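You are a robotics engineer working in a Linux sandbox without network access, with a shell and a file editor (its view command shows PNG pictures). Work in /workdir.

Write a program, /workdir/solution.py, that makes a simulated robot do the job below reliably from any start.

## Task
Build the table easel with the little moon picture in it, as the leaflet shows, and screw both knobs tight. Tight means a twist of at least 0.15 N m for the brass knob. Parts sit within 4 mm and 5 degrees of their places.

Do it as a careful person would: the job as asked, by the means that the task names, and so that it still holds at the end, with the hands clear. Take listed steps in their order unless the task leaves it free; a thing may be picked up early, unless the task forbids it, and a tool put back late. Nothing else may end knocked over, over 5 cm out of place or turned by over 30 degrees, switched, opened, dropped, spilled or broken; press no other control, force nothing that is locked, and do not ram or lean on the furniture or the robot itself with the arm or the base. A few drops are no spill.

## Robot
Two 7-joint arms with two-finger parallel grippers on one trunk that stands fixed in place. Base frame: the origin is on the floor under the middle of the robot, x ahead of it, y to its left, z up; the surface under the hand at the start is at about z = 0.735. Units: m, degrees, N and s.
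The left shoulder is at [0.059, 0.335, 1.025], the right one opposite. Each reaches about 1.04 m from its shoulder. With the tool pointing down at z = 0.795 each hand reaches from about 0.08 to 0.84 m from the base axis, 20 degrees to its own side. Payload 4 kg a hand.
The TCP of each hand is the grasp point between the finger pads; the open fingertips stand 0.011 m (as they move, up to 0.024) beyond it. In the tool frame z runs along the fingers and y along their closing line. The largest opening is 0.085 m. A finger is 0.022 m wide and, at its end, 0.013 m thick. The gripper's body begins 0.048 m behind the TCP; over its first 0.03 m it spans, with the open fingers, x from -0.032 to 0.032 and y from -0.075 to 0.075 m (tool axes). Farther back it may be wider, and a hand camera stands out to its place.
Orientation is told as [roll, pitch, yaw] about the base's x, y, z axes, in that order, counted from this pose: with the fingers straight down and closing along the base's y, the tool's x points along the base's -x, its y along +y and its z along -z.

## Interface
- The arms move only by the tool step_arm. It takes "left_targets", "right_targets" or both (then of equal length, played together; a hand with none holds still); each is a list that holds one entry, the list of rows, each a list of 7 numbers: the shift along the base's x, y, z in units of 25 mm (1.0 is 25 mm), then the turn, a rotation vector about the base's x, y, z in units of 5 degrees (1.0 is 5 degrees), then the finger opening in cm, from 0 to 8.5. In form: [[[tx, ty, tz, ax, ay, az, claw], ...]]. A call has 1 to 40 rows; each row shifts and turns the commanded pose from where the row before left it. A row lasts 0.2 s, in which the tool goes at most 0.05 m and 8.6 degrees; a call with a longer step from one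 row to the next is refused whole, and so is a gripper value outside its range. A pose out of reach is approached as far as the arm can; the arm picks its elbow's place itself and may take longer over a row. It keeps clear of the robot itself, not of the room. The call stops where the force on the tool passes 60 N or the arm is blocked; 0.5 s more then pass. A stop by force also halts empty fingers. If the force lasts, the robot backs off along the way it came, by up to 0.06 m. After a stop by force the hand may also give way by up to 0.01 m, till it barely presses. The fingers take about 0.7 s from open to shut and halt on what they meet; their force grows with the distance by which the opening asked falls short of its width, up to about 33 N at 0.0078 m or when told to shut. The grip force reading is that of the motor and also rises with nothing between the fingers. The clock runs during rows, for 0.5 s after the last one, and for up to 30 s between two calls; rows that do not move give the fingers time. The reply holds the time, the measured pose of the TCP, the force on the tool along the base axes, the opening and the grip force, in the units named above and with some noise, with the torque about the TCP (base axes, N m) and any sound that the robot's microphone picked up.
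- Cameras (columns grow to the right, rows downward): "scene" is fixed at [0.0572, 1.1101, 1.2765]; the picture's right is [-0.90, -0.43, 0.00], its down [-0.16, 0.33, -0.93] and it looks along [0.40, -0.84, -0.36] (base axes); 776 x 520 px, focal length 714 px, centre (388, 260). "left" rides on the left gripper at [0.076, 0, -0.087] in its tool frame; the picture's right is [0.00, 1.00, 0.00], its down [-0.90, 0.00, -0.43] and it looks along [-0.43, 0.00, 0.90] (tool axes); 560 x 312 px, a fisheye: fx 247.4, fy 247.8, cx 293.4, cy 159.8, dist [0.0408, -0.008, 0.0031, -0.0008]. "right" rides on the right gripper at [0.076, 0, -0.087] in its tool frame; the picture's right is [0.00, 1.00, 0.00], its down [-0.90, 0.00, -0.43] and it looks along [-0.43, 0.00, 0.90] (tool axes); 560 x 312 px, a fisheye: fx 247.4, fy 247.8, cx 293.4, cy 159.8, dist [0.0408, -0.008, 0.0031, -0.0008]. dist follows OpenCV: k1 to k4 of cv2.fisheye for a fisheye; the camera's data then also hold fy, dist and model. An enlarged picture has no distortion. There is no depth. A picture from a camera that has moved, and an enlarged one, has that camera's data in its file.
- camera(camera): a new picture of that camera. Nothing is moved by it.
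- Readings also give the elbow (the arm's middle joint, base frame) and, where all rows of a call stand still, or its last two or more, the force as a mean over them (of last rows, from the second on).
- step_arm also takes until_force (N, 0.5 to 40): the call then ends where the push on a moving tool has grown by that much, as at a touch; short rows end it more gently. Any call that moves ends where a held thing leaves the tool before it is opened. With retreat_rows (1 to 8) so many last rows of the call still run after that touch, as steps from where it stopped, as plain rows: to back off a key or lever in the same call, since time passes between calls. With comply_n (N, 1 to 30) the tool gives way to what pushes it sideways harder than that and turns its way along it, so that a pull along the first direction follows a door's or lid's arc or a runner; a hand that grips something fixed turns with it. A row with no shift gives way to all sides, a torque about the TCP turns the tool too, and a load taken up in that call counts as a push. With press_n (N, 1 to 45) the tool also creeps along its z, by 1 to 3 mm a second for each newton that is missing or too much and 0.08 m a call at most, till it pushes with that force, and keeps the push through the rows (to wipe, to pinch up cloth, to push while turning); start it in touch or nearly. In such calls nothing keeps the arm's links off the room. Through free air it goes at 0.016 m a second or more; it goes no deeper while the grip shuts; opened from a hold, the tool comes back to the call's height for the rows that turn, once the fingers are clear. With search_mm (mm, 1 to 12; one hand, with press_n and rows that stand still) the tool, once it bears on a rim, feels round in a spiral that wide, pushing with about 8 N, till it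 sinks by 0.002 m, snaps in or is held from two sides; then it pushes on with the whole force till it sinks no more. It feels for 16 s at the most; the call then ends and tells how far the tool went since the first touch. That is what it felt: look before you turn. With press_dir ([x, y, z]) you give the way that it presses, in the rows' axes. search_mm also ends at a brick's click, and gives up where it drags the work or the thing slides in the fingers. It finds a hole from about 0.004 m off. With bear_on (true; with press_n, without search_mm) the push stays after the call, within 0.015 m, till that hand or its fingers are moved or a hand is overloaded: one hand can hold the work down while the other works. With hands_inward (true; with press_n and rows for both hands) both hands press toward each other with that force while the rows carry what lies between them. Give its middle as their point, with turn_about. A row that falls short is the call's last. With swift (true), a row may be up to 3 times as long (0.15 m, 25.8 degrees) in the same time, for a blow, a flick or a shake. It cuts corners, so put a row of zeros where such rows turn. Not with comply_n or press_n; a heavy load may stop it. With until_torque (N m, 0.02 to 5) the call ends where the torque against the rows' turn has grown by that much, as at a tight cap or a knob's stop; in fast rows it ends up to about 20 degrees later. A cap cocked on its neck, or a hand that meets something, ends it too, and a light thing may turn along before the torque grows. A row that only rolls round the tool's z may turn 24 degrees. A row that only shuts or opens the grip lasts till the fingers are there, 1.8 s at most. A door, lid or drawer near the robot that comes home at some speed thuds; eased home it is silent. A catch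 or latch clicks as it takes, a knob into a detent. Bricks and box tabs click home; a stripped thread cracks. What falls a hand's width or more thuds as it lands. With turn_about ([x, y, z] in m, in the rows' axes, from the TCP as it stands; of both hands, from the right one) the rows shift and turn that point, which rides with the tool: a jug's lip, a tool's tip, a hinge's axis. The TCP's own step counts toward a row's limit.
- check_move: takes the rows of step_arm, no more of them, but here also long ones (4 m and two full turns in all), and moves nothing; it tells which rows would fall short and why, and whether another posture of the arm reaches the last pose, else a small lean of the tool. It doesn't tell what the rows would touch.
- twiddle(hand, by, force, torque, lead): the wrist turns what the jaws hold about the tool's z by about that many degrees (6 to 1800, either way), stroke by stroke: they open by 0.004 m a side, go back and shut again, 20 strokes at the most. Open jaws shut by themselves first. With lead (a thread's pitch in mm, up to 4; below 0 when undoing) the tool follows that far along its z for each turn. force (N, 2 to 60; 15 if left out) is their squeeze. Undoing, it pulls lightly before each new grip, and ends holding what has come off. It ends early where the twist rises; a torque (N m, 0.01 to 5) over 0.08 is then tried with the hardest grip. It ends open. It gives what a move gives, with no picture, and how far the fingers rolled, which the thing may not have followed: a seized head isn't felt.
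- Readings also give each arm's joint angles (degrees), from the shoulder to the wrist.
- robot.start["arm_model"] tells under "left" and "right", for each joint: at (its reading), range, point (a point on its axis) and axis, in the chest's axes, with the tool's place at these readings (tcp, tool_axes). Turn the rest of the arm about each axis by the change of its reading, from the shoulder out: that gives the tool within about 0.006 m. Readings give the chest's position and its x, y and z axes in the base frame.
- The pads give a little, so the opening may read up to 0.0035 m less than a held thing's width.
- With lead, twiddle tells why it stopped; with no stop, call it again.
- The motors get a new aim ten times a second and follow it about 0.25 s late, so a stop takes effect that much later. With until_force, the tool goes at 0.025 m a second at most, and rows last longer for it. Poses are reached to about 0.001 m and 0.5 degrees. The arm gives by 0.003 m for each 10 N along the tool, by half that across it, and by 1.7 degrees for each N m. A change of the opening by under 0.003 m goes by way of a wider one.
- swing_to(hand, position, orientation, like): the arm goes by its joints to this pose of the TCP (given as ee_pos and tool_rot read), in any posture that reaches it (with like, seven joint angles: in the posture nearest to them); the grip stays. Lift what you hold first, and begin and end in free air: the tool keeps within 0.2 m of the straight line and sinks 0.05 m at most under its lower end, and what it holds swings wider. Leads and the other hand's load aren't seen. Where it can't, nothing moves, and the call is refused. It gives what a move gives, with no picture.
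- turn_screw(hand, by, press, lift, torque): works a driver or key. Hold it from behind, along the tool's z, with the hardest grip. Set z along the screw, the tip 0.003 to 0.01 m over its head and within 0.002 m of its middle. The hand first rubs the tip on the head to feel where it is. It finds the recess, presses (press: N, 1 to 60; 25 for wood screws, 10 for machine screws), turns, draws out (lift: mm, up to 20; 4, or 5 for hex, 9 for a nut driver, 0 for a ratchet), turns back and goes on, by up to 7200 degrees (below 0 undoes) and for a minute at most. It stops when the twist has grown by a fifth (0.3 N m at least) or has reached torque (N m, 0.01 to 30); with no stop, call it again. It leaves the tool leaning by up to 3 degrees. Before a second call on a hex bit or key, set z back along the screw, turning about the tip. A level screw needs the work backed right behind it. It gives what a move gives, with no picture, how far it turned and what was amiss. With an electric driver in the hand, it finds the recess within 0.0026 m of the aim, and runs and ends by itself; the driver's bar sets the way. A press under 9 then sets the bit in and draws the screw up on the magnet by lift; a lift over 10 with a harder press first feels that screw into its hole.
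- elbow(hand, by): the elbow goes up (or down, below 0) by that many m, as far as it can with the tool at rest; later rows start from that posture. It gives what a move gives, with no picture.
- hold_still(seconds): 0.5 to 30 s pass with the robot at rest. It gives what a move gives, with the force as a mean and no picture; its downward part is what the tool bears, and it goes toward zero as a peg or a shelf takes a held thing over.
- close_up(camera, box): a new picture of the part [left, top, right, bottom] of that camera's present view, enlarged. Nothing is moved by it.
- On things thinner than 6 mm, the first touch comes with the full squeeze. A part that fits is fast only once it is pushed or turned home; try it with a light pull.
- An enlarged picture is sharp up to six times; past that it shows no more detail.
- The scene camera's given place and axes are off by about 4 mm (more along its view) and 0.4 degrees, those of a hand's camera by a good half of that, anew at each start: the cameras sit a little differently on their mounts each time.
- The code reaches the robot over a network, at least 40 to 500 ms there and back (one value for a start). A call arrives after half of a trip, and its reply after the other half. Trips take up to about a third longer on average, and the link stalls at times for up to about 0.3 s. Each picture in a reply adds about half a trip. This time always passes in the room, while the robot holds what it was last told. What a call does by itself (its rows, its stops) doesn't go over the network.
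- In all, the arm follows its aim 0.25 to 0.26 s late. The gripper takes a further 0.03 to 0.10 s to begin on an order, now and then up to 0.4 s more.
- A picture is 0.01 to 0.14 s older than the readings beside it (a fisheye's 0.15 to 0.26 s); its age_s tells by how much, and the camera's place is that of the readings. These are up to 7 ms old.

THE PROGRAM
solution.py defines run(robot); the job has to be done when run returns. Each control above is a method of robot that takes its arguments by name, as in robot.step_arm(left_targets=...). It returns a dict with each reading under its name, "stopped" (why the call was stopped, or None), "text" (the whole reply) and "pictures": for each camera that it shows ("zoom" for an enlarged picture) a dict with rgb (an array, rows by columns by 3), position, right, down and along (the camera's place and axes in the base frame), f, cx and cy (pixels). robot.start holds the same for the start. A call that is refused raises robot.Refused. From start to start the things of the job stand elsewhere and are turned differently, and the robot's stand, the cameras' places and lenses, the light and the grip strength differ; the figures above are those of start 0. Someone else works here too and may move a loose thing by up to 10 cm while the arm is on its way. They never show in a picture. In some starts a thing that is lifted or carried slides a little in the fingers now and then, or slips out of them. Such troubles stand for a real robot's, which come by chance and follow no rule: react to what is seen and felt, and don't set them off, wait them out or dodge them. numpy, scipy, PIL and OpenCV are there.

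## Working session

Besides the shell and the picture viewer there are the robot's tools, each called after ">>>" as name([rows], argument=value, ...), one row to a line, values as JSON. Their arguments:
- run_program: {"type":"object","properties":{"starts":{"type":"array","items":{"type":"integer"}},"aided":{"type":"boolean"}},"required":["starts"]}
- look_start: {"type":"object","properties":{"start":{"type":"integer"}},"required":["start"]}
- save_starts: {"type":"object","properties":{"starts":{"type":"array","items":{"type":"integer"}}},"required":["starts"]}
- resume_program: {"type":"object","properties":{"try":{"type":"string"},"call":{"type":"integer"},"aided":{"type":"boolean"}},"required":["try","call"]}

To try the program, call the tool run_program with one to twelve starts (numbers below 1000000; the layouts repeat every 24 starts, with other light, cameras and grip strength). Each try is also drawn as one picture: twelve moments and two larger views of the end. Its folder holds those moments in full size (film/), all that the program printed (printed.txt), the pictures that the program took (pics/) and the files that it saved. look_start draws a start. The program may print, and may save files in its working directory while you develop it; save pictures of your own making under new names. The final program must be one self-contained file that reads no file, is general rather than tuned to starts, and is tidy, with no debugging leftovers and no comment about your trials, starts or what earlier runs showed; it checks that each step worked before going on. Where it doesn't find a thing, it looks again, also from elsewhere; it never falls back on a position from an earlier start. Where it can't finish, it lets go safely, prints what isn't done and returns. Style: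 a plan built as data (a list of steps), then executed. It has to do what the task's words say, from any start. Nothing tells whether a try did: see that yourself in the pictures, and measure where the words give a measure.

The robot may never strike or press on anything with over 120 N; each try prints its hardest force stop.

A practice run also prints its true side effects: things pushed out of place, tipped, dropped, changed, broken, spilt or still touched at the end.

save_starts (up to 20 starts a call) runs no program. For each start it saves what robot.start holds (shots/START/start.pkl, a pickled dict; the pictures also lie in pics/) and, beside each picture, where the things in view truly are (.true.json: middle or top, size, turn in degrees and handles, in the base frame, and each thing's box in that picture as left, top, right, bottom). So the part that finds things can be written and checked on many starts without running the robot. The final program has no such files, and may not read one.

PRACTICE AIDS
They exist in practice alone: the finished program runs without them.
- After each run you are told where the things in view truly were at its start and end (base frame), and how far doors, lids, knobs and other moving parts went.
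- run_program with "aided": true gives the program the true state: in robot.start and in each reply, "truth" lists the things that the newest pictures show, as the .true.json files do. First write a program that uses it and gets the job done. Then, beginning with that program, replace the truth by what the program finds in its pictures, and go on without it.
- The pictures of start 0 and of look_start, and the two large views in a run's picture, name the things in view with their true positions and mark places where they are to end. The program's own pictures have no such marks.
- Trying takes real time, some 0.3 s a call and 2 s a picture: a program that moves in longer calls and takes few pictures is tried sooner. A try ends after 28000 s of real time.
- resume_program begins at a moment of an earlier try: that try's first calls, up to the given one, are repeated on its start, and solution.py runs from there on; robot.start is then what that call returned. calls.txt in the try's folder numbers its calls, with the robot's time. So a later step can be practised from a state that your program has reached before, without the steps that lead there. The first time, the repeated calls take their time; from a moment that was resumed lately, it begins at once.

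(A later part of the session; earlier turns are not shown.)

```bash
cd /workdir; python3 - <<'E'
import sys; sys.path.insert(0,'dev'); from sub import sub
s=open('src/70_mounting.py').read()
a=s.index('OFF_CENTRE = '); b=s.index('# ---------------------------------------------------------------- the knobs')
s=s[:a]+'''OFF_CENTRE = 2.5 * MM
ALONG_LEDGE = (4, 0.5, 0.5, 0.3, 0.3, 0.3)
EDGE_GRIPS = [grip for side in BOTH_WAYS
              for grip in pinches(spin(Z, side) @ shift(0.06, 0, 0.055) @ spin(Y, 90), 0.015, MIDDLE, BOTH_WAYS,
                                  (45, -45, 60, -60, 25, -25), beyond=0)]


def picture_offset(work, arm):
    """How far along the ledge the picture stands from its middle."""
    def face_on_and_new(sight):
        return abs(sight @ base.pose[:3, 1]) - sum(max(0.0, sight @ view.pose[:3, 2]) ** 4 for view in views)

    base, picture, views = work.one(BASE), work.one(PICTURE), []
    slides = [shift(x * MM) for x in (0, 4, -4, 8, -8)]
    for _ in range(4):
        work.aim(arm, [picture, base], 0.3, (35, 50, 65), face_on_and_new)
        views.append(work.picture(arm, [picture, base]))
        if len(views) > 1 and all(see_easel(work, views, spread)
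                                  and work.refit(picture, views, ALONG_LEDGE, picture.pose, slides, FINE)
                                  for spread in (ON_TABLE, NUDGED)):
            return picture.local[0, 3]
    raise Trouble('the picture is not plain to see')


def slide_picture(work, way):
    """Pinch one side of the picture and slide it so far along the ledge."""
    picture = work.one(PICTURE)
    hold = first(hold for hold in holds(work, picture, EDGE_GRIPS, 0.0)
                 if work.way(hold.arm, picture.pose @ hold.grip.pose @ STAND_OFF))
    if not hold:
        raise Trouble('the sides of the picture are out of reach')
    arm, pinch = hold.arm, picture.pose @ hold.grip.pose
    opening = room_to_open(arm, hold.grip, [pinch], work.obstacles(arm, picture))
    work.go(arm, pinch @ STAND_OFF)
    work.set_claw(arm, opening)
    work.settle(arm, pinch @ shift(z=-0.03))
    if work.feel(arm, pinch, 3) < 3 * MM:
        work.set_claw(arm, GENTLE)
        work.feel(arm, shift(*picture.pose[:3, 0] * way) @ arm.aim, 4, pace=0.001)
    open_and_leave(work, arm, opening)


'''+s[b:]
open('src/70_mounting.py','w').write(s)
sub('src/80_plan.py',"nudge_picture(work, -offset)","slide_picture(work, -offset)")
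sub('src/80_plan.py',"and nudge it there","and slide it there")
sub('src/80_plan.py',"""    Step('see that the picture stands in the middle', centre_picture, (), finished(PICTURE, 1)),
    Step('put the picture holder back', return_holder, (), holder_is_home),
""","""    Step('put the picture holder back', return_holder, (), holder_is_home),
    Step('see that the picture stands in the middle', centre_picture, (), finished(PICTURE, 1)),
""")
# trunk and failed poses
sub('src/30_arms.py',"class Arm:\n",'''def trunk_gap(pose):
    """How far the wrist keeps from the robot's trunk with the tool at this pose."""
    x, y, _ = apply(pose, -WRIST_BACK * Z)
    return max(x - 0.035, abs(y) - 0.2)


class Arm:
''')
sub('src/30_arms.py',"if self.slack(goal) < 0 or np.abs(joints - before).max() > 35:","if min(self.slack(goal), trunk_gap(goal)) < 0 or np.abs(joints - before).max() > 35:")
sub('src/30_arms.py','''        """A cost for poses near the ends of the joints' ranges or of the reach; infinite beyond them."""
        slack = self.slack(pose)
        if slack < 0.004:
''','''        """A cost for poses near the ends of the joints' ranges or of the reach, and for those that it has missed."""
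        slack = self.slack(pose)
        if slack < 0.004 or trunk_gap(pose) < 0.015:
''')
sub('src/30_arms.py',"        return 0.004 / (slack + 0.01) + (1.5 / (spare[1:] + 3)).sum() + 0.15 * (1 + pose[2, 2])\n",
"""        misses = sum(distance(pose, other) < 0.04 and angle_between(pose, other) < 20 for other in self.missed)
        return 0.004 / (slack + 0.01) + (1.5 / (spare[1:] + 3)).sum() + 0.15 * (1 + pose[2, 2]) + 2 * misses
""")
sub('src/30_arms.py',"self.claw, self.mount, self.park = OPEN, np.zeros(6), None","self.claw, self.mount, self.park, self.missed = OPEN, np.zeros(6), None, []")
sub('src/40_workplace.py',"""> 0.012:
                raise Trouble(f'the {arm.name} arm did not get through')
""","""> 0.012:
                arm.missed.append((leg + path)[-1])
                raise Trouble(f'the {arm.name} arm did not get through')
""")
sub('src/50_handling.py',"""        part.lost = True
        open_and_leave(work, arm, opening)
""","""        part.lost = True
        arm.missed.append(pick)
        open_and_leave(work, arm, opening)
""")
sub('src/50_handling.py',"""width * MM, MIDDLE, BOTH_WAYS,
                                (0, 15, -15, 30, -30, 45, 58))]""","""width * MM, MIDDLE + ENDS, BOTH_WAYS,
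                                (0, 15, -15, 30, -30, 45, 58))]""")
sub('src/50_handling.py',"ALONG_MAST = ","ENDS = [(0.05, 0, 1), (-0.05, 0, 1)]\nALONG_MAST = ")
sub('src/50_handling.py',"""[(0.085, 0, 0), (0.05, 0, 0.3), (0.12, 0, 0.3), (0.02, 0, 0.6)],
                  BOTH_WAYS, (0, 25, -25)),""","""[(x, 0, 9 * abs(x - 0.085)) for x in (0.085, 0.05, 0.12, 0.02, 0.145)],
                  BOTH_WAYS, (0, 25, -25, 50)),""")
sub('src/60_finding.py','''    ways = ((0, 0), (0, 0.012), (0, 0.03), (0, 0.055)) if shape is KNOB else ((0, 0), (0, 0.014), (6, 0), (13, 0), (22, 0))
    stances = [(rest, slope, height) for _, rest in shape.rests for slope, height in ways
               if shape.boxes.at(rest).corners()[..., 2].max() < 0.05 or not (slope or height)]
    guesses = list(itertools.islice(filter(allowed, guess(shape, stances, views, screens, area)), 100))
''','''    def likeliest(ways, where):
        stances = [(rest, slope, height * MM) for _, rest in shape.rests for slope, height in ways
                   if shape.boxes.at(rest).corners()[..., 2].max() < 0.05 or not (slope or height)]
        return list(itertools.islice(filter(allowed, guess(shape, stances, views, screens, where)), 100))

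    low, high = KNOB_PERCHES if shape is KNOB else SLAT_PERCHES
    guesses = likeliest(low, area) + likeliest(high, square_around(seat[:3, 3]))
''')
sub('src/60_finding.py',"near, area = look_around(work, part), [(at - 0.13, at + 0.13) for at in part.middle[:2]]\n            pose = search_anyhow(work, part, near, area, Boxes(), roughly=False)","near = look_around(work, part)\n            pose = search_anyhow(work, part, near, square_around(part.middle), Boxes(), roughly=False)")
sub('src/60_finding.py',"def free_places(work, shape):",'''# The slopes (degrees) and heights (mm) at which a part may come to lie: anywhere, and on the easel.
KNOB_PERCHES = ([(0, 0), (0, 12), (0, 30)], [(0, 50), (0, 62), (0, 170), (0, 182)])
SLAT_PERCHES = ([(0, 0), (0, 14), (6, 0), (13, 0), (22, 0)],
                [(0, 50), (0, 62), (0, 180), (10, 35), (10, 48), (10, 165), (20, 11), (20, 28), (31, 0), (42, 0), (56, 0)])


def square_around(point):
    return [(at - 0.13, at + 0.13) for at in point[:2]]


def free_places(work, shape):''')
E
sed -i 's/\[setattr(a,"bounds",getattr(a,"bounds",EASY_JOINTS)) for a in w.arms\]/[(setattr(a,"bounds",getattr(a,"bounds",EASY_JOINTS)),setattr(a,"missed",getattr(a,"missed",[]))) for a in w.arms]; [setattr(p,"finished",getattr(p,"finished",getattr(p,"tight",False))) for p in w.parts]/' dev/rl.py
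cat > dev/z2.py <<'E'
# z2.py RUN CP VIEWS... : search for the lost part
from rl import *
r,n=sys.argv[1],int(sys.argv[2]); w=checkpoint(r,n); V=views(r); vs=[mkview(V[int(k)]) for k in sys.argv[3:]]
p=next(p for p in w.parts if p.lost); t0=time.time()
pose=search_anyhow(w,p,vs,w.area,Boxes(),True)
print(p.shape.name,pose is not None and (fmt(pose),apply(pose,p.shape.middle),[support(p.shape,pose,[v],w.screens(p),0.8) for v in vs]),time.time()-t0)
E
cd dev; export OMP_NUM_THREADS=1; python3 z2.py 037_start89 144 147 148; python3 z2.py 037_start73 170 173 174; cat kin.py | head -70
```

```text
ledge ('(477.8 -14.8 786.5 | -0.1 9.7 -72.5)', array([ 0.471, -0.018,  0.792]), [(np.float64(26.459888161314474), np.float64(0.8279984023044925)), (np.float64(42.34741051126265), np.float64(0.8495038727477608))]) 11.320727586746216
ledge ('(340.0 -4.6 747.0 | 1.4 -0.1 78.3)', array([ 0.347, -0.006,  0.753]), [(np.float64(50.951531066175384), np.float64(0.9446750588949067)), (np.float64(40.617744045310396), np.float64(0.8405552312049077))]) 12.169403791427612
import lib
from lib import *
from ds import *
import traceback,os
G=lib.__dict__
def layout(s):
    T={}
    for f in glob.glob(f'/workdir/shots/{s}/pics/*.true.json'):
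        for t in json.load(open(f))['things']: T[(t['name'],tuple(t['centre']))]=t
    if s in STARTS:
        for t in load(s)[1]:
            if not any(k[0]==t['name'] and np.linalg.norm(np.subtract(k[1],t['centre']))<.01 for k in T): T[(t['name'],tuple(t['centre']))]=t
    return list(T.values())
NM={'easel base':(BASE,(0,.016,0)),'little moon picture':(PICTURE,(0,0,0)),'easel ledge':(LEDGE,(0,-.0075,0)),'easel top bar':(BAR,(0,-.0075,0)),'easel mast':(MAST,(0,0,.09)),'brass knob':(KNOB,(0,0,0))}
class Fake:
    class Refused(Exception): pass
    def __init__(s,start):
        s.start=start; s.arms={n:Arm(n,start) for n in('left','right')}; s.clock=0; s.swings=s.elbows=0; s.want=0.014
    def reply(s):
        r={'stopped':None,'text':''}
        for n,a in s.arms.items():
            r.update({n+'_ee_pos':a.pose[:3,3],n+'_tool_rot':Rotation.from_matrix((a.pose@DOWN)[:3,:3]).as_euler('xyz',degrees=True),n+'_joint angles':a.joints,n+'_gripper_width':a.width,n+'_ft_force':np.zeros(3),n+'_wrist_torque':np.zeros(3)})
        return r
    def step_arm(s,left_targets=None,right_targets=None,**o):
        for n,t in(('left',left_targets),('right',right_targets)):
            if not t: continue
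            a=s.arms[n]; assert len(t[0])<=40
            for r in t[0]:
                assert np.linalg.norm(r[:3])<=2 and np.linalg.norm(r[3:6])*5<=(24 if abs(unit(np.array(r[3:6]))@a.pose[:3,2])>.9999 else 8.6),r
                g=frame(a.pose[:3,3]+np.array(r[:3])*.025,rodrigues(np.radians(r[3:6])*5)@a.pose[:3,:3])
                a.joints=a.step(a.joints,g)
                if (a.joints<a.limits[:,0]-2).any() or (a.joints>a.limits[:,1]+2).any() or a.slack(g)<-.003: print('   !! falls short',n,a.joints.round(),round(a.slack(g),3))
                a.pose=g; a.width=max(r[6]/100,s.want if r[6]<=0.71 else 0); s.clock+=.2
        s.clock+=.8; return s.reply()
    def swing_to(s,hand,position,orientation,like):
        a=s.arms[hand]; a.joints=np.array(like); a.pose=frame(position,Rotation.from_euler('xyz',orientation,degrees=True).as_matrix())@DOWN
        for g in glide(a.forward(a.joints)[0],a.pose,step=.01,angle=2): a.joints=a.step(a.joints,g)
        if os.environ.get('V'): print(hand,a.joints.round(),round(a.droop(a.joints)))
        pass; s.swings+=1; s.clock+=3; return s.reply()
    def elbow(s,hand,by):
        a=s.arms[hand]
        if by<0:
            z=a.forward(a.joints)[2][3,2]+by; goal=a.forward(a.joints)[0]; sg=-a.side*int(os.environ.get('SIDE',1))
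            while a.forward(a.joints)[2][3,2]>z:
                _,axes,points=a.forward(a.joints); sp=3*np.linalg.svd(np.hstack([cross(axes,goal[:3,3]-points),axes]).T)[2][-1]
                a.joints=a.step(a.joints,goal,max(sp,-sp,key=lambda w:sg*a.droop(a.joints+w)))
            if hand=='left': s.work.note.append('LOW%d'%a.droop(a.joints))
        else: a.joints=a.lifted(a.joints)
        s.clock+=2; s.elbows+=1; return s.reply()
    def twiddle(s,**k): s.clock+=10; return s.reply()
class DV:
    def __init__(s,arm): s.pose=arm.pose@HAND_CAMERA
    def shows(s,p,b): return np.ones(len(p))
def setup(work,T,jig=None):
    leaf=[t for t in T if t['name']=='leaflet'][0]; work.edge=0.3065+round((leaf['centre'][0]-.32-.3065)/.05)*.05
    work.leaflet=LEAFLET.boxes.at(on_table(leaf['centre'][0]-.095,leaf['centre'][1],leaf['yaw']))
    work.room=TABLE.boxes.at(on_table(work.edge,0,0))+work.leaflet.grown(.004)
    for t in T:
        c=t['centre']
        if t['name'] in NM:
            sh,off=NM[t['name']]; work.parts.append(Part(sh,on_table(c[0],c[1],t['yaw']+(90 if sh is MAST else 0))@sh.rest@shift(*-np.array(off))))
        elif 'foot_top_z' in t and t['name'] not in('leaflet','picture holder'):
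            work.room+=Boxes([on_table(c[0],c[1],t['yaw'])],[(t['size'][0]/2+.012,t['size'][1]/2+.012,t['foot_top_z'][1]-TABLE_Z+.02)])
    find_holder(work,[])
    if jig: jig(work)
    for arm in work.arms:
        work.go(arm,viewpoint(np.array([0.55,0.22*arm.side,TABLE_Z]),0.45,0,0,90*arm.side)); work.go(arm,viewpoint(np.array([0.5,0.25*arm.side,TABLE_Z]),0.45,0,0,180))
    for arm in work.arms:
        arm.park=G['park_pose'](work,arm) if 'park_pose' in G else viewpoint(np.array([work.edge+0.15,0.28*arm.side,TABLE_Z]),0.45,-45*arm.side,12,180); work.park(arm)
Workplace.picture=lambda self,arm,subjects=():DV(arm)
```

```bash
cd /workdir; sed -n 70,140p dev/kin.py; cat dev/kall.sh; ./build.sh && echo built
```

```text
Workplace.picture=lambda self,arm,subjects=():DV(arm)
Workplace.refit=lambda self,*a,**k:True
G['support']=lambda *a,**k:(1,1)
G['overhang']=lambda *a:0
G['confirm']=lambda work,arm,part,in_base,views:setattr(part,'local',in_base) or True
G['has_moved']=G['lies_elsewhere']=lambda *a:False
G['find_fallen']=lambda work,part,views:part.put(part.shape.laid(part.pose)[1],None)
def _rd(work,arm,seated):
    for k in range(2): regrip(work,arm,seated,-STROKE); roll(work,arm,STROKE-arm.wrist)
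G['run_down']=_rd
_pick=pick_up
def pick(work,move):
    work.robot.want=move.grip.width; part=move.part
    p=part.pose@move.grip.pose; q=move.target@move.grip.pose
    work.note.append('%s:%s%d/%d'%(part.shape.name.split()[-1][:3],move.arm.name[0].upper(),np.degrees(np.arccos(-p[2,2].clip(-1,1))),np.degrees(np.arccos(-q[2,2].clip(-1,1))))+('' if move.place is not None else '*(%d,%d,%d)'%(*(move.target-part.pose)[:2,3]*1e3,angle_between(move.target,part.pose))))
    return _pick(work,move)
G['pick_up']=pick
_feel=Workplace.feel
def feel(self,arm,goal,force,pace=.005,**o):
    if pace==.0007: goal=goal@shift(z=-.006)
    return _feel(self,arm,goal,force,pace,**o) or (.006 if pace==.002 else 0)
Workplace.feel=feel
def sim(s,jig=None):
    r=Fake(pickle.load(open(f'/workdir/shots/{s}/start.pkl','rb'))); work=r.work=Workplace(r); work.note=[]; t0=time.time(); res='ok'; n=0
    try:
        setup(work,layout(s),jig)
        while (st:=first(st for st in PLAN if not st.done(work))):
            n+=1; st.action(work,*st.arguments)
            if n>22: raise Trouble('loop')
        clear_hands(work)
    except Exception as e: res='FAIL %s <%s>'%(e,'/'.join(f.name for f in traceback.extract_tb(e.__traceback__)[1:]))
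    print(s,res,' '.join(work.note),'sw%d el%d t%d cpu%d'%(r.swings,r.elbows,r.clock,time.time()-t0),flush=True); return work
if __name__=='__main__':
    for s in map(int,sys.argv[1:]): sim(s)
#!/bin/bash
export OMP_NUM_THREADS=1 OPENBLAS_NUM_THREADS=1
cd /workdir/dev; echo "${@:2}" | tr ' ' '\n' | xargs -P2 -I{} timeout ${TMO:-150} python3 $1 {} 2>&1 | cut -c1-330
built
```

```bash
cd /workdir/dev; python3 - <<'E'
s=open('kin.py').read()
s=s.replace("def sim(s,jig=None):","""_po=picture_offset
def po(work,arm):
    _po(work,arm); work.robot.want=.015; work.note.append('ctr'); return 0.005*(work.note.count('ctr')==1)
G['picture_offset']=po
def sim(s,jig=None):""")
open('kin.py','w').write(s)
E
./kall.sh kin.py $(seq 0 19) | sed -E 's/ (mas|led|pic|bar|kno|bas|hol):[LR][^ ]*//g'
cat > z3.py <<'E'
from kcp import *
import kin
for r,n,pose in (('037_start89',144,frame((.4778,-.0148,.7865),Rotation.from_euler('xyz',(-0.1,9.7,-72.5),degrees=True).as_matrix())),('037_start73',170,frame((.340,-.0046,.747),Rotation.from_euler('xyz',(1.4,-.1,78.3),degrees=True).as_matrix()))):
    w=from_cp(r,n); p=next(p for p in w.parts if p.lost); p.put(pose,None); p.lost=False
    go_on(w)
E
python3 z3.py
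```

```text
0 ok LOW-49 ctr ctr sw4 el16 t683 cpu19
1 ok ctr ctr sw5 el6 t646 cpu21
3 ok ctr ctr sw2 el5 t555 cpu13
2 ok LOW-50 LOW-51 ctr ctr sw5 el10 t671 cpu22
4 ok ctr ctr sw2 el8 t598 cpu13
5 ok ctr ctr sw1 el9 t693 cpu19
6 ok ctr ctr sw3 el11 t720 cpu17
7 ok ctr ctr sw3 el3 t604 cpu13
8 ok ctr ctr sw4 el3 t592 cpu14
9 ok ctr ctr sw1 el10 t664 cpu20
10 ok ctr ctr sw3 el4 t624 cpu16
11 ok ctr ctr sw3 el6 t578 cpu12
12 ok ctr ctr sw2 el5 t671 cpu14
14 ok ctr ctr sw1 el11 t654 cpu15
15 ok ctr ctr sw2 el6 t620 cpu15
13 ok LOW-50 LOW-49 ctr ctr sw6 el8 t676 cpu34
/tmp/all.py:1016: UserWarning: Gimbal lock detected. Setting third angle to zero since it is not possible to uniquely determine all angles.
  reply = getattr(self.robot, control)(**arguments)
16 ok ctr ctr sw2 el7 t635 cpu13
17 FAIL the sides of the picture are out of reach <centre_picture/slide_picture> ctr sw9 el8 t630 cpu16
18 ok ctr ctr sw0 el5 t565 cpu11
19 ok ctr ctr sw1 el8 t621 cpu13
   !! falls short left [ -2.  43. -18. 131.  67. -16. 175.] 0.408
   !! falls short left [ -2.  43. -18. 131.  67. -16. 175.] 0.408
   !! falls short left [ -2.  43. -17. 131.  67. -16. 176.] 0.408
   !! falls short left [ -2.  43. -17. 131.  66. -16. 176.] 0.408
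   !! falls short left [ -2.  43. -17. 131.  66. -17. 176.] 0.408
   !! falls short left [ -1.  43. -17. 131.  66. -17. 176.] 0.408
   !! falls short left [ -1.  43. -16. 131.  65. -17. 177.] 0.408
   !! falls short left [ -1.  43. -16. 131.  65. -17. 177.] 0.408
   !! falls short left [ -1.  43. -16. 131.  65. -17. 177.] 0.408
   !! falls short left [ -1.  43. -16. 131.  65. -17. 177.] 0.408
ok led:L20/29*(-44,117,9) led:L0/9 hol:R50/49*(-40,1,0) pic:L0/10 bar:R0/0*(2,6,45) bar:R0/10 kno:L0/10 kno:L0/10 hol:R50/50*(40,-1,0) ctr [the sides of the picture are out of reach] ctr cpu19
ok led:L29/29*(89,166,1) led:L0/9 hol:R29/29*(-40,-43,0) pic:L0/10 bar:R14/18 kno:L0/10 kno:L20/20*(7,-25,0) kno:R0/10 hol:R29/29*(40,43,0) ctr ctr cpu17
```

```bash
cd /workdir/dev; cat > z4.py <<'E'
from kcp import *
import kin,traceback
_sa=Fake.step_arm; seen=set()
def sa(s,**k):
    r=_sa(s,**k); a=s.arms['left']
    if a.joints[5]<12 or a.joints[6]>171:
        print('/'.join(f.name for f in traceback.extract_stack()[-8:-1]),a.joints.round(),rl.fmt(a.pose))
    return r
Fake.step_arm=sa
r,n,pose=('037_start89',144,frame((.4778,-.0148,.7865),Rotation.from_euler('xyz',(-0.1,9.7,-72.5),degrees=True).as_matrix()))
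w=from_cp(r,n); p=next(p for p in w.parts if p.lost); p.put(pose,None); p.lost=False
go_on(w)
review(w); p=w.one(PICTURE)
for b in (EASY_JOINTS,WIDE_JOINTS):
  for a in w.arms:
    a.bounds=b
    for g in EDGE_GRIPS:
        q=p.pose@g.pose
        if q[2,2]<0 and q[0,3]<p.middle[0] and g.cost<.45 and abs(g.pose[2,3]-.055)<.03:
            print(a.name,rl.fmt(g.pose),round(a.strain(q),2),round(a.strain(q@STAND_OFF),2),a.bends(q@STAND_OFF).round(),round(trunk_gap(q@STAND_OFF),3),round(hand_boxes(.023).at(q).gap(w.obstacles(a,p))*1e3,1))
E
python3 z4.py 2>&1 | grep -v "falls short" | cut -c1-200 | head -70
```

```text
mount/carry/set_down/go/travel/drive/order [ -5.  42. -21. 131.  70. -13. 172.] (418.6 122.6 773.1 | 180.0 30.0 107.5)
mount/carry/set_down/feel/feel/drive/order [ -3.  42. -18. 131.  68. -15. 174.] (418.6 122.6 766.1 | 180.0 30.0 107.5)
mount/carry/set_down/feel/feel/drive/order [ -1.  43. -16. 131.  65. -17. 177.] (418.6 122.6 758.1 | 180.0 30.0 107.5)
mount/carry/set_down/release/open_and_leave/drive/order [ -1.  43. -16. 131.  65. -17. 177.] (418.6 122.6 758.1 | 180.0 30.0 107.5)
carry/set_down/release/open_and_leave/set_claw/drive/order [ -1.  43. -16. 131.  65. -17. 177.] (418.6 122.6 758.1 | 180.0 30.0 107.5)
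mount/carry/set_down/release/open_and_leave/drive/order [-16.  36. -29. 132. 104. -11. 141.] (409.5 151.2 810.1 | 180.0 30.0 107.5)
go_on/mount/review/park/travel/drive/order [   4.  -10.   12.  115.  169.  -56. -168.] (397.8 330.8 1068.6 | 171.0 -19.8 2.4)
go_on/mount/review/park/set_claw/drive/order [   4.  -10.   12.  115.  169.  -56. -168.] (397.8 330.8 1068.6 | 171.0 -19.8 2.4)
ok led:L20/29*(-44,117,9) led:L0/9 hol:R50/49*(-40,1,0) pic:L0/10 bar:R0/0*(2,6,45) bar:R0/10 kno:L0/10 kno:L0/10 hol:R50/50*(40,-1,0) ctr [the sides of the picture are out of reach] ctr cpu21
left (86.6 0.0 71.9 | 180.0 -45.0 180.0) 0.14 0.14 [ 91.  45.  72. 117.] 0.097 5.3
left (83.4 0.0 75.6 | 180.0 -30.0 180.0) 0.11 0.11 [ 86.  31.  70. 100.] 0.177 5.2
left (86.6 0.0 71.9 | 180.0 45.0 0.0) 0.12 0.13 [91. 45. 72. 63.] 0.097 5.3
left (83.4 0.0 75.6 | 180.0 30.0 0.0) 0.1 0.1 [86. 31. 70. 80.] 0.177 5.2
left (88.3 0.0 65.1 | 180.0 65.0 -0.0) 0.17 0.17 [95. 60. 80. 43.] 0.019 5.4
left (86.6 0.0 51.9 | 180.0 -45.0 180.0) 0.14 0.14 [ 93.  45.  70. 120.] 0.096 5.3
left (86.6 0.0 51.9 | 180.0 45.0 0.0) 0.12 0.12 [93. 45. 70. 60.] 0.096 5.3
left (83.4 0.0 55.6 | 180.0 30.0 0.0) 0.1 0.1 [88. 31. 67. 78.] 0.176 5.2
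right (86.6 0.0 71.9 | 180.0 -45.0 180.0) inf inf [152. 143.  37. 180.] 0.097 5.3
right (83.4 0.0 75.6 | 180.0 -30.0 180.0) inf inf [138.  16.  10.  93.] 0.177 5.2
right (86.6 0.0 71.9 | 180.0 45.0 0.0) inf inf [152. 143.  37.   0.] 0.097 5.3
right (83.4 0.0 75.6 | 180.0 30.0 0.0) inf inf [138.  16.  10.  87.] 0.177 5.2
right (88.3 0.0 65.1 | 180.0 65.0 -0.0) inf inf [160. 119.  79.  43.] 0.019 5.4
right (86.6 0.0 51.9 | 180.0 -45.0 180.0) inf inf [153. 146.  41. 172.] 0.096 5.3
right (86.6 0.0 51.9 | 180.0 45.0 0.0) inf inf [153. 146.  41.   8.] 0.096 5.3
right (83.4 0.0 55.6 | 180.0 30.0 0.0) inf inf [139.  97.   9.  54.] 0.176 5.2
left (86.6 0.0 71.9 | 180.0 -45.0 180.0) 0.13 0.14 [ 91.  45.  72. 117.] 0.097 5.3
left (83.4 0.0 75.6 | 180.0 -30.0 180.0) 0.1 0.11 [ 86.  31.  70. 100.] 0.177 5.2
left (86.6 0.0 71.9 | 180.0 45.0 0.0) 0.12 0.12 [91. 45. 72. 63.] 0.097 5.3
left (83.4 0.0 75.6 | 180.0 30.0 0.0) 0.1 0.1 [86. 31. 70. 80.] 0.177 5.2
left (88.3 0.0 65.1 | 180.0 65.0 -0.0) 0.17 0.17 [95. 60. 80. 43.] 0.019 5.4
left (86.6 0.0 51.9 | 180.0 -45.0 180.0) 0.13 0.14 [ 93.  45.  70. 120.] 0.096 5.3
left (86.6 0.0 51.9 | 180.0 45.0 0.0) 0.12 0.12 [93. 45. 70. 60.] 0.096 5.3
left (83.4 0.0 55.6 | 180.0 30.0 0.0) 0.1 0.1 [88. 31. 67. 78.] 0.176 5.2
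right (86.6 0.0 71.9 | 180.0 -45.0 180.0) inf inf [152. 143.  37. 180.] 0.097 5.3
right (83.4 0.0 75.6 | 180.0 -30.0 180.0) inf inf [138.  16.  10.  93.] 0.177 5.2
right (86.6 0.0 71.9 | 180.0 45.0 0.0) inf inf [152. 143.  37.   0.] 0.097 5.3
right (83.4 0.0 75.6 | 180.0 30.0 0.0) inf inf [138.  16.  10.  87.] 0.177 5.2
right (88.3 0.0 65.1 | 180.0 65.0 -0.0) inf inf [160. 119.  79.  43.] 0.019 5.4
right (86.6 0.0 51.9 | 180.0 -45.0 180.0) inf inf [153. 146.  41. 172.] 0.096 5.3
right (86.6 0.0 51.9 | 180.0 45.0 0.0) inf inf [153. 146.  41.   8.] 0.096 5.3
right (83.4 0.0 55.6 | 180.0 30.0 0.0) inf inf [139.  97.   9.  54.] 0.176 5.2
```

```bash
cd /workdir; python3 - <<'E'
import sys; sys.path.insert(0,'dev'); from sub import sub
sub('src/80_plan.py',"""    offset = picture_offset(work, work.arm_at(picture.middle[1]))
""","""    watcher = work.arm_at(picture.middle[1])
    offset = picture_offset(work, watcher)
    work.park(watcher)
""")
E
cd dev; ./kall.sh kin.py 17 1 13 4 | sed -E 's/ (mas|led|pic|bar|kno|bas|hol):[LR][^ ]*//g'
cd ..; cat > dev/exp_drop.txt <<'E'
_dice = np.random.default_rng()
_travel = Workplace.travel
def _dropping(self, arm, path):
    part = self.held(arm)
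    names = [f.name for f in traceback.extract_stack()]
    if part and 'carry_out' in names[-4:] and part.shape.name in _DROPS and len(path) > 6:
        _DROPS.remove(part.shape.name)
        k = int(len(path) * _dice.uniform(0.45, 1.0)) + 1
        k = min(max(k, len(path) - 30), len(path))
        if k > 38: _travel(self, arm, path[:k - 10]); path = path[k - 10:]; k = 10
        rows = arm.rows(path[:k] + path[k - 1:k] * 3)
        for row in rows[k - 1:]: row[6] = min(8.5, arm.width * 100 + 0.8)
        print('  TEST DROP', part.shape.name, k, len(path))
        self.order(arm, 'step_arm', None, **{f'{arm.name}_targets': [rows]})
        self.drive(arm, [arm.aim], rest=5)
    return _travel(self, arm, path)
Workplace.travel = _dropping
_DROPS = ['mast', 'ledge', 'top bar', 'knob']
E
./build.sh dev "MOST_TRIES=6" "$(cat dev/exp_drop.txt)" "_LAST=9"
```

```text
/tmp/all.py:1016: UserWarning: Gimbal lock detected. Setting third angle to zero since it is not possible to uniquely determine all angles.
  reply = getattr(self.robot, control)(**arguments)
17 ok ctr ctr sw12 el11 t681 cpu14
1 ok ctr ctr sw5 el6 t646 cpu20
4 ok ctr ctr sw2 el8 t589 cpu10
13 ok LOW-50 LOW-49 ctr ctr sw6 el8 t676 cpu27
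```

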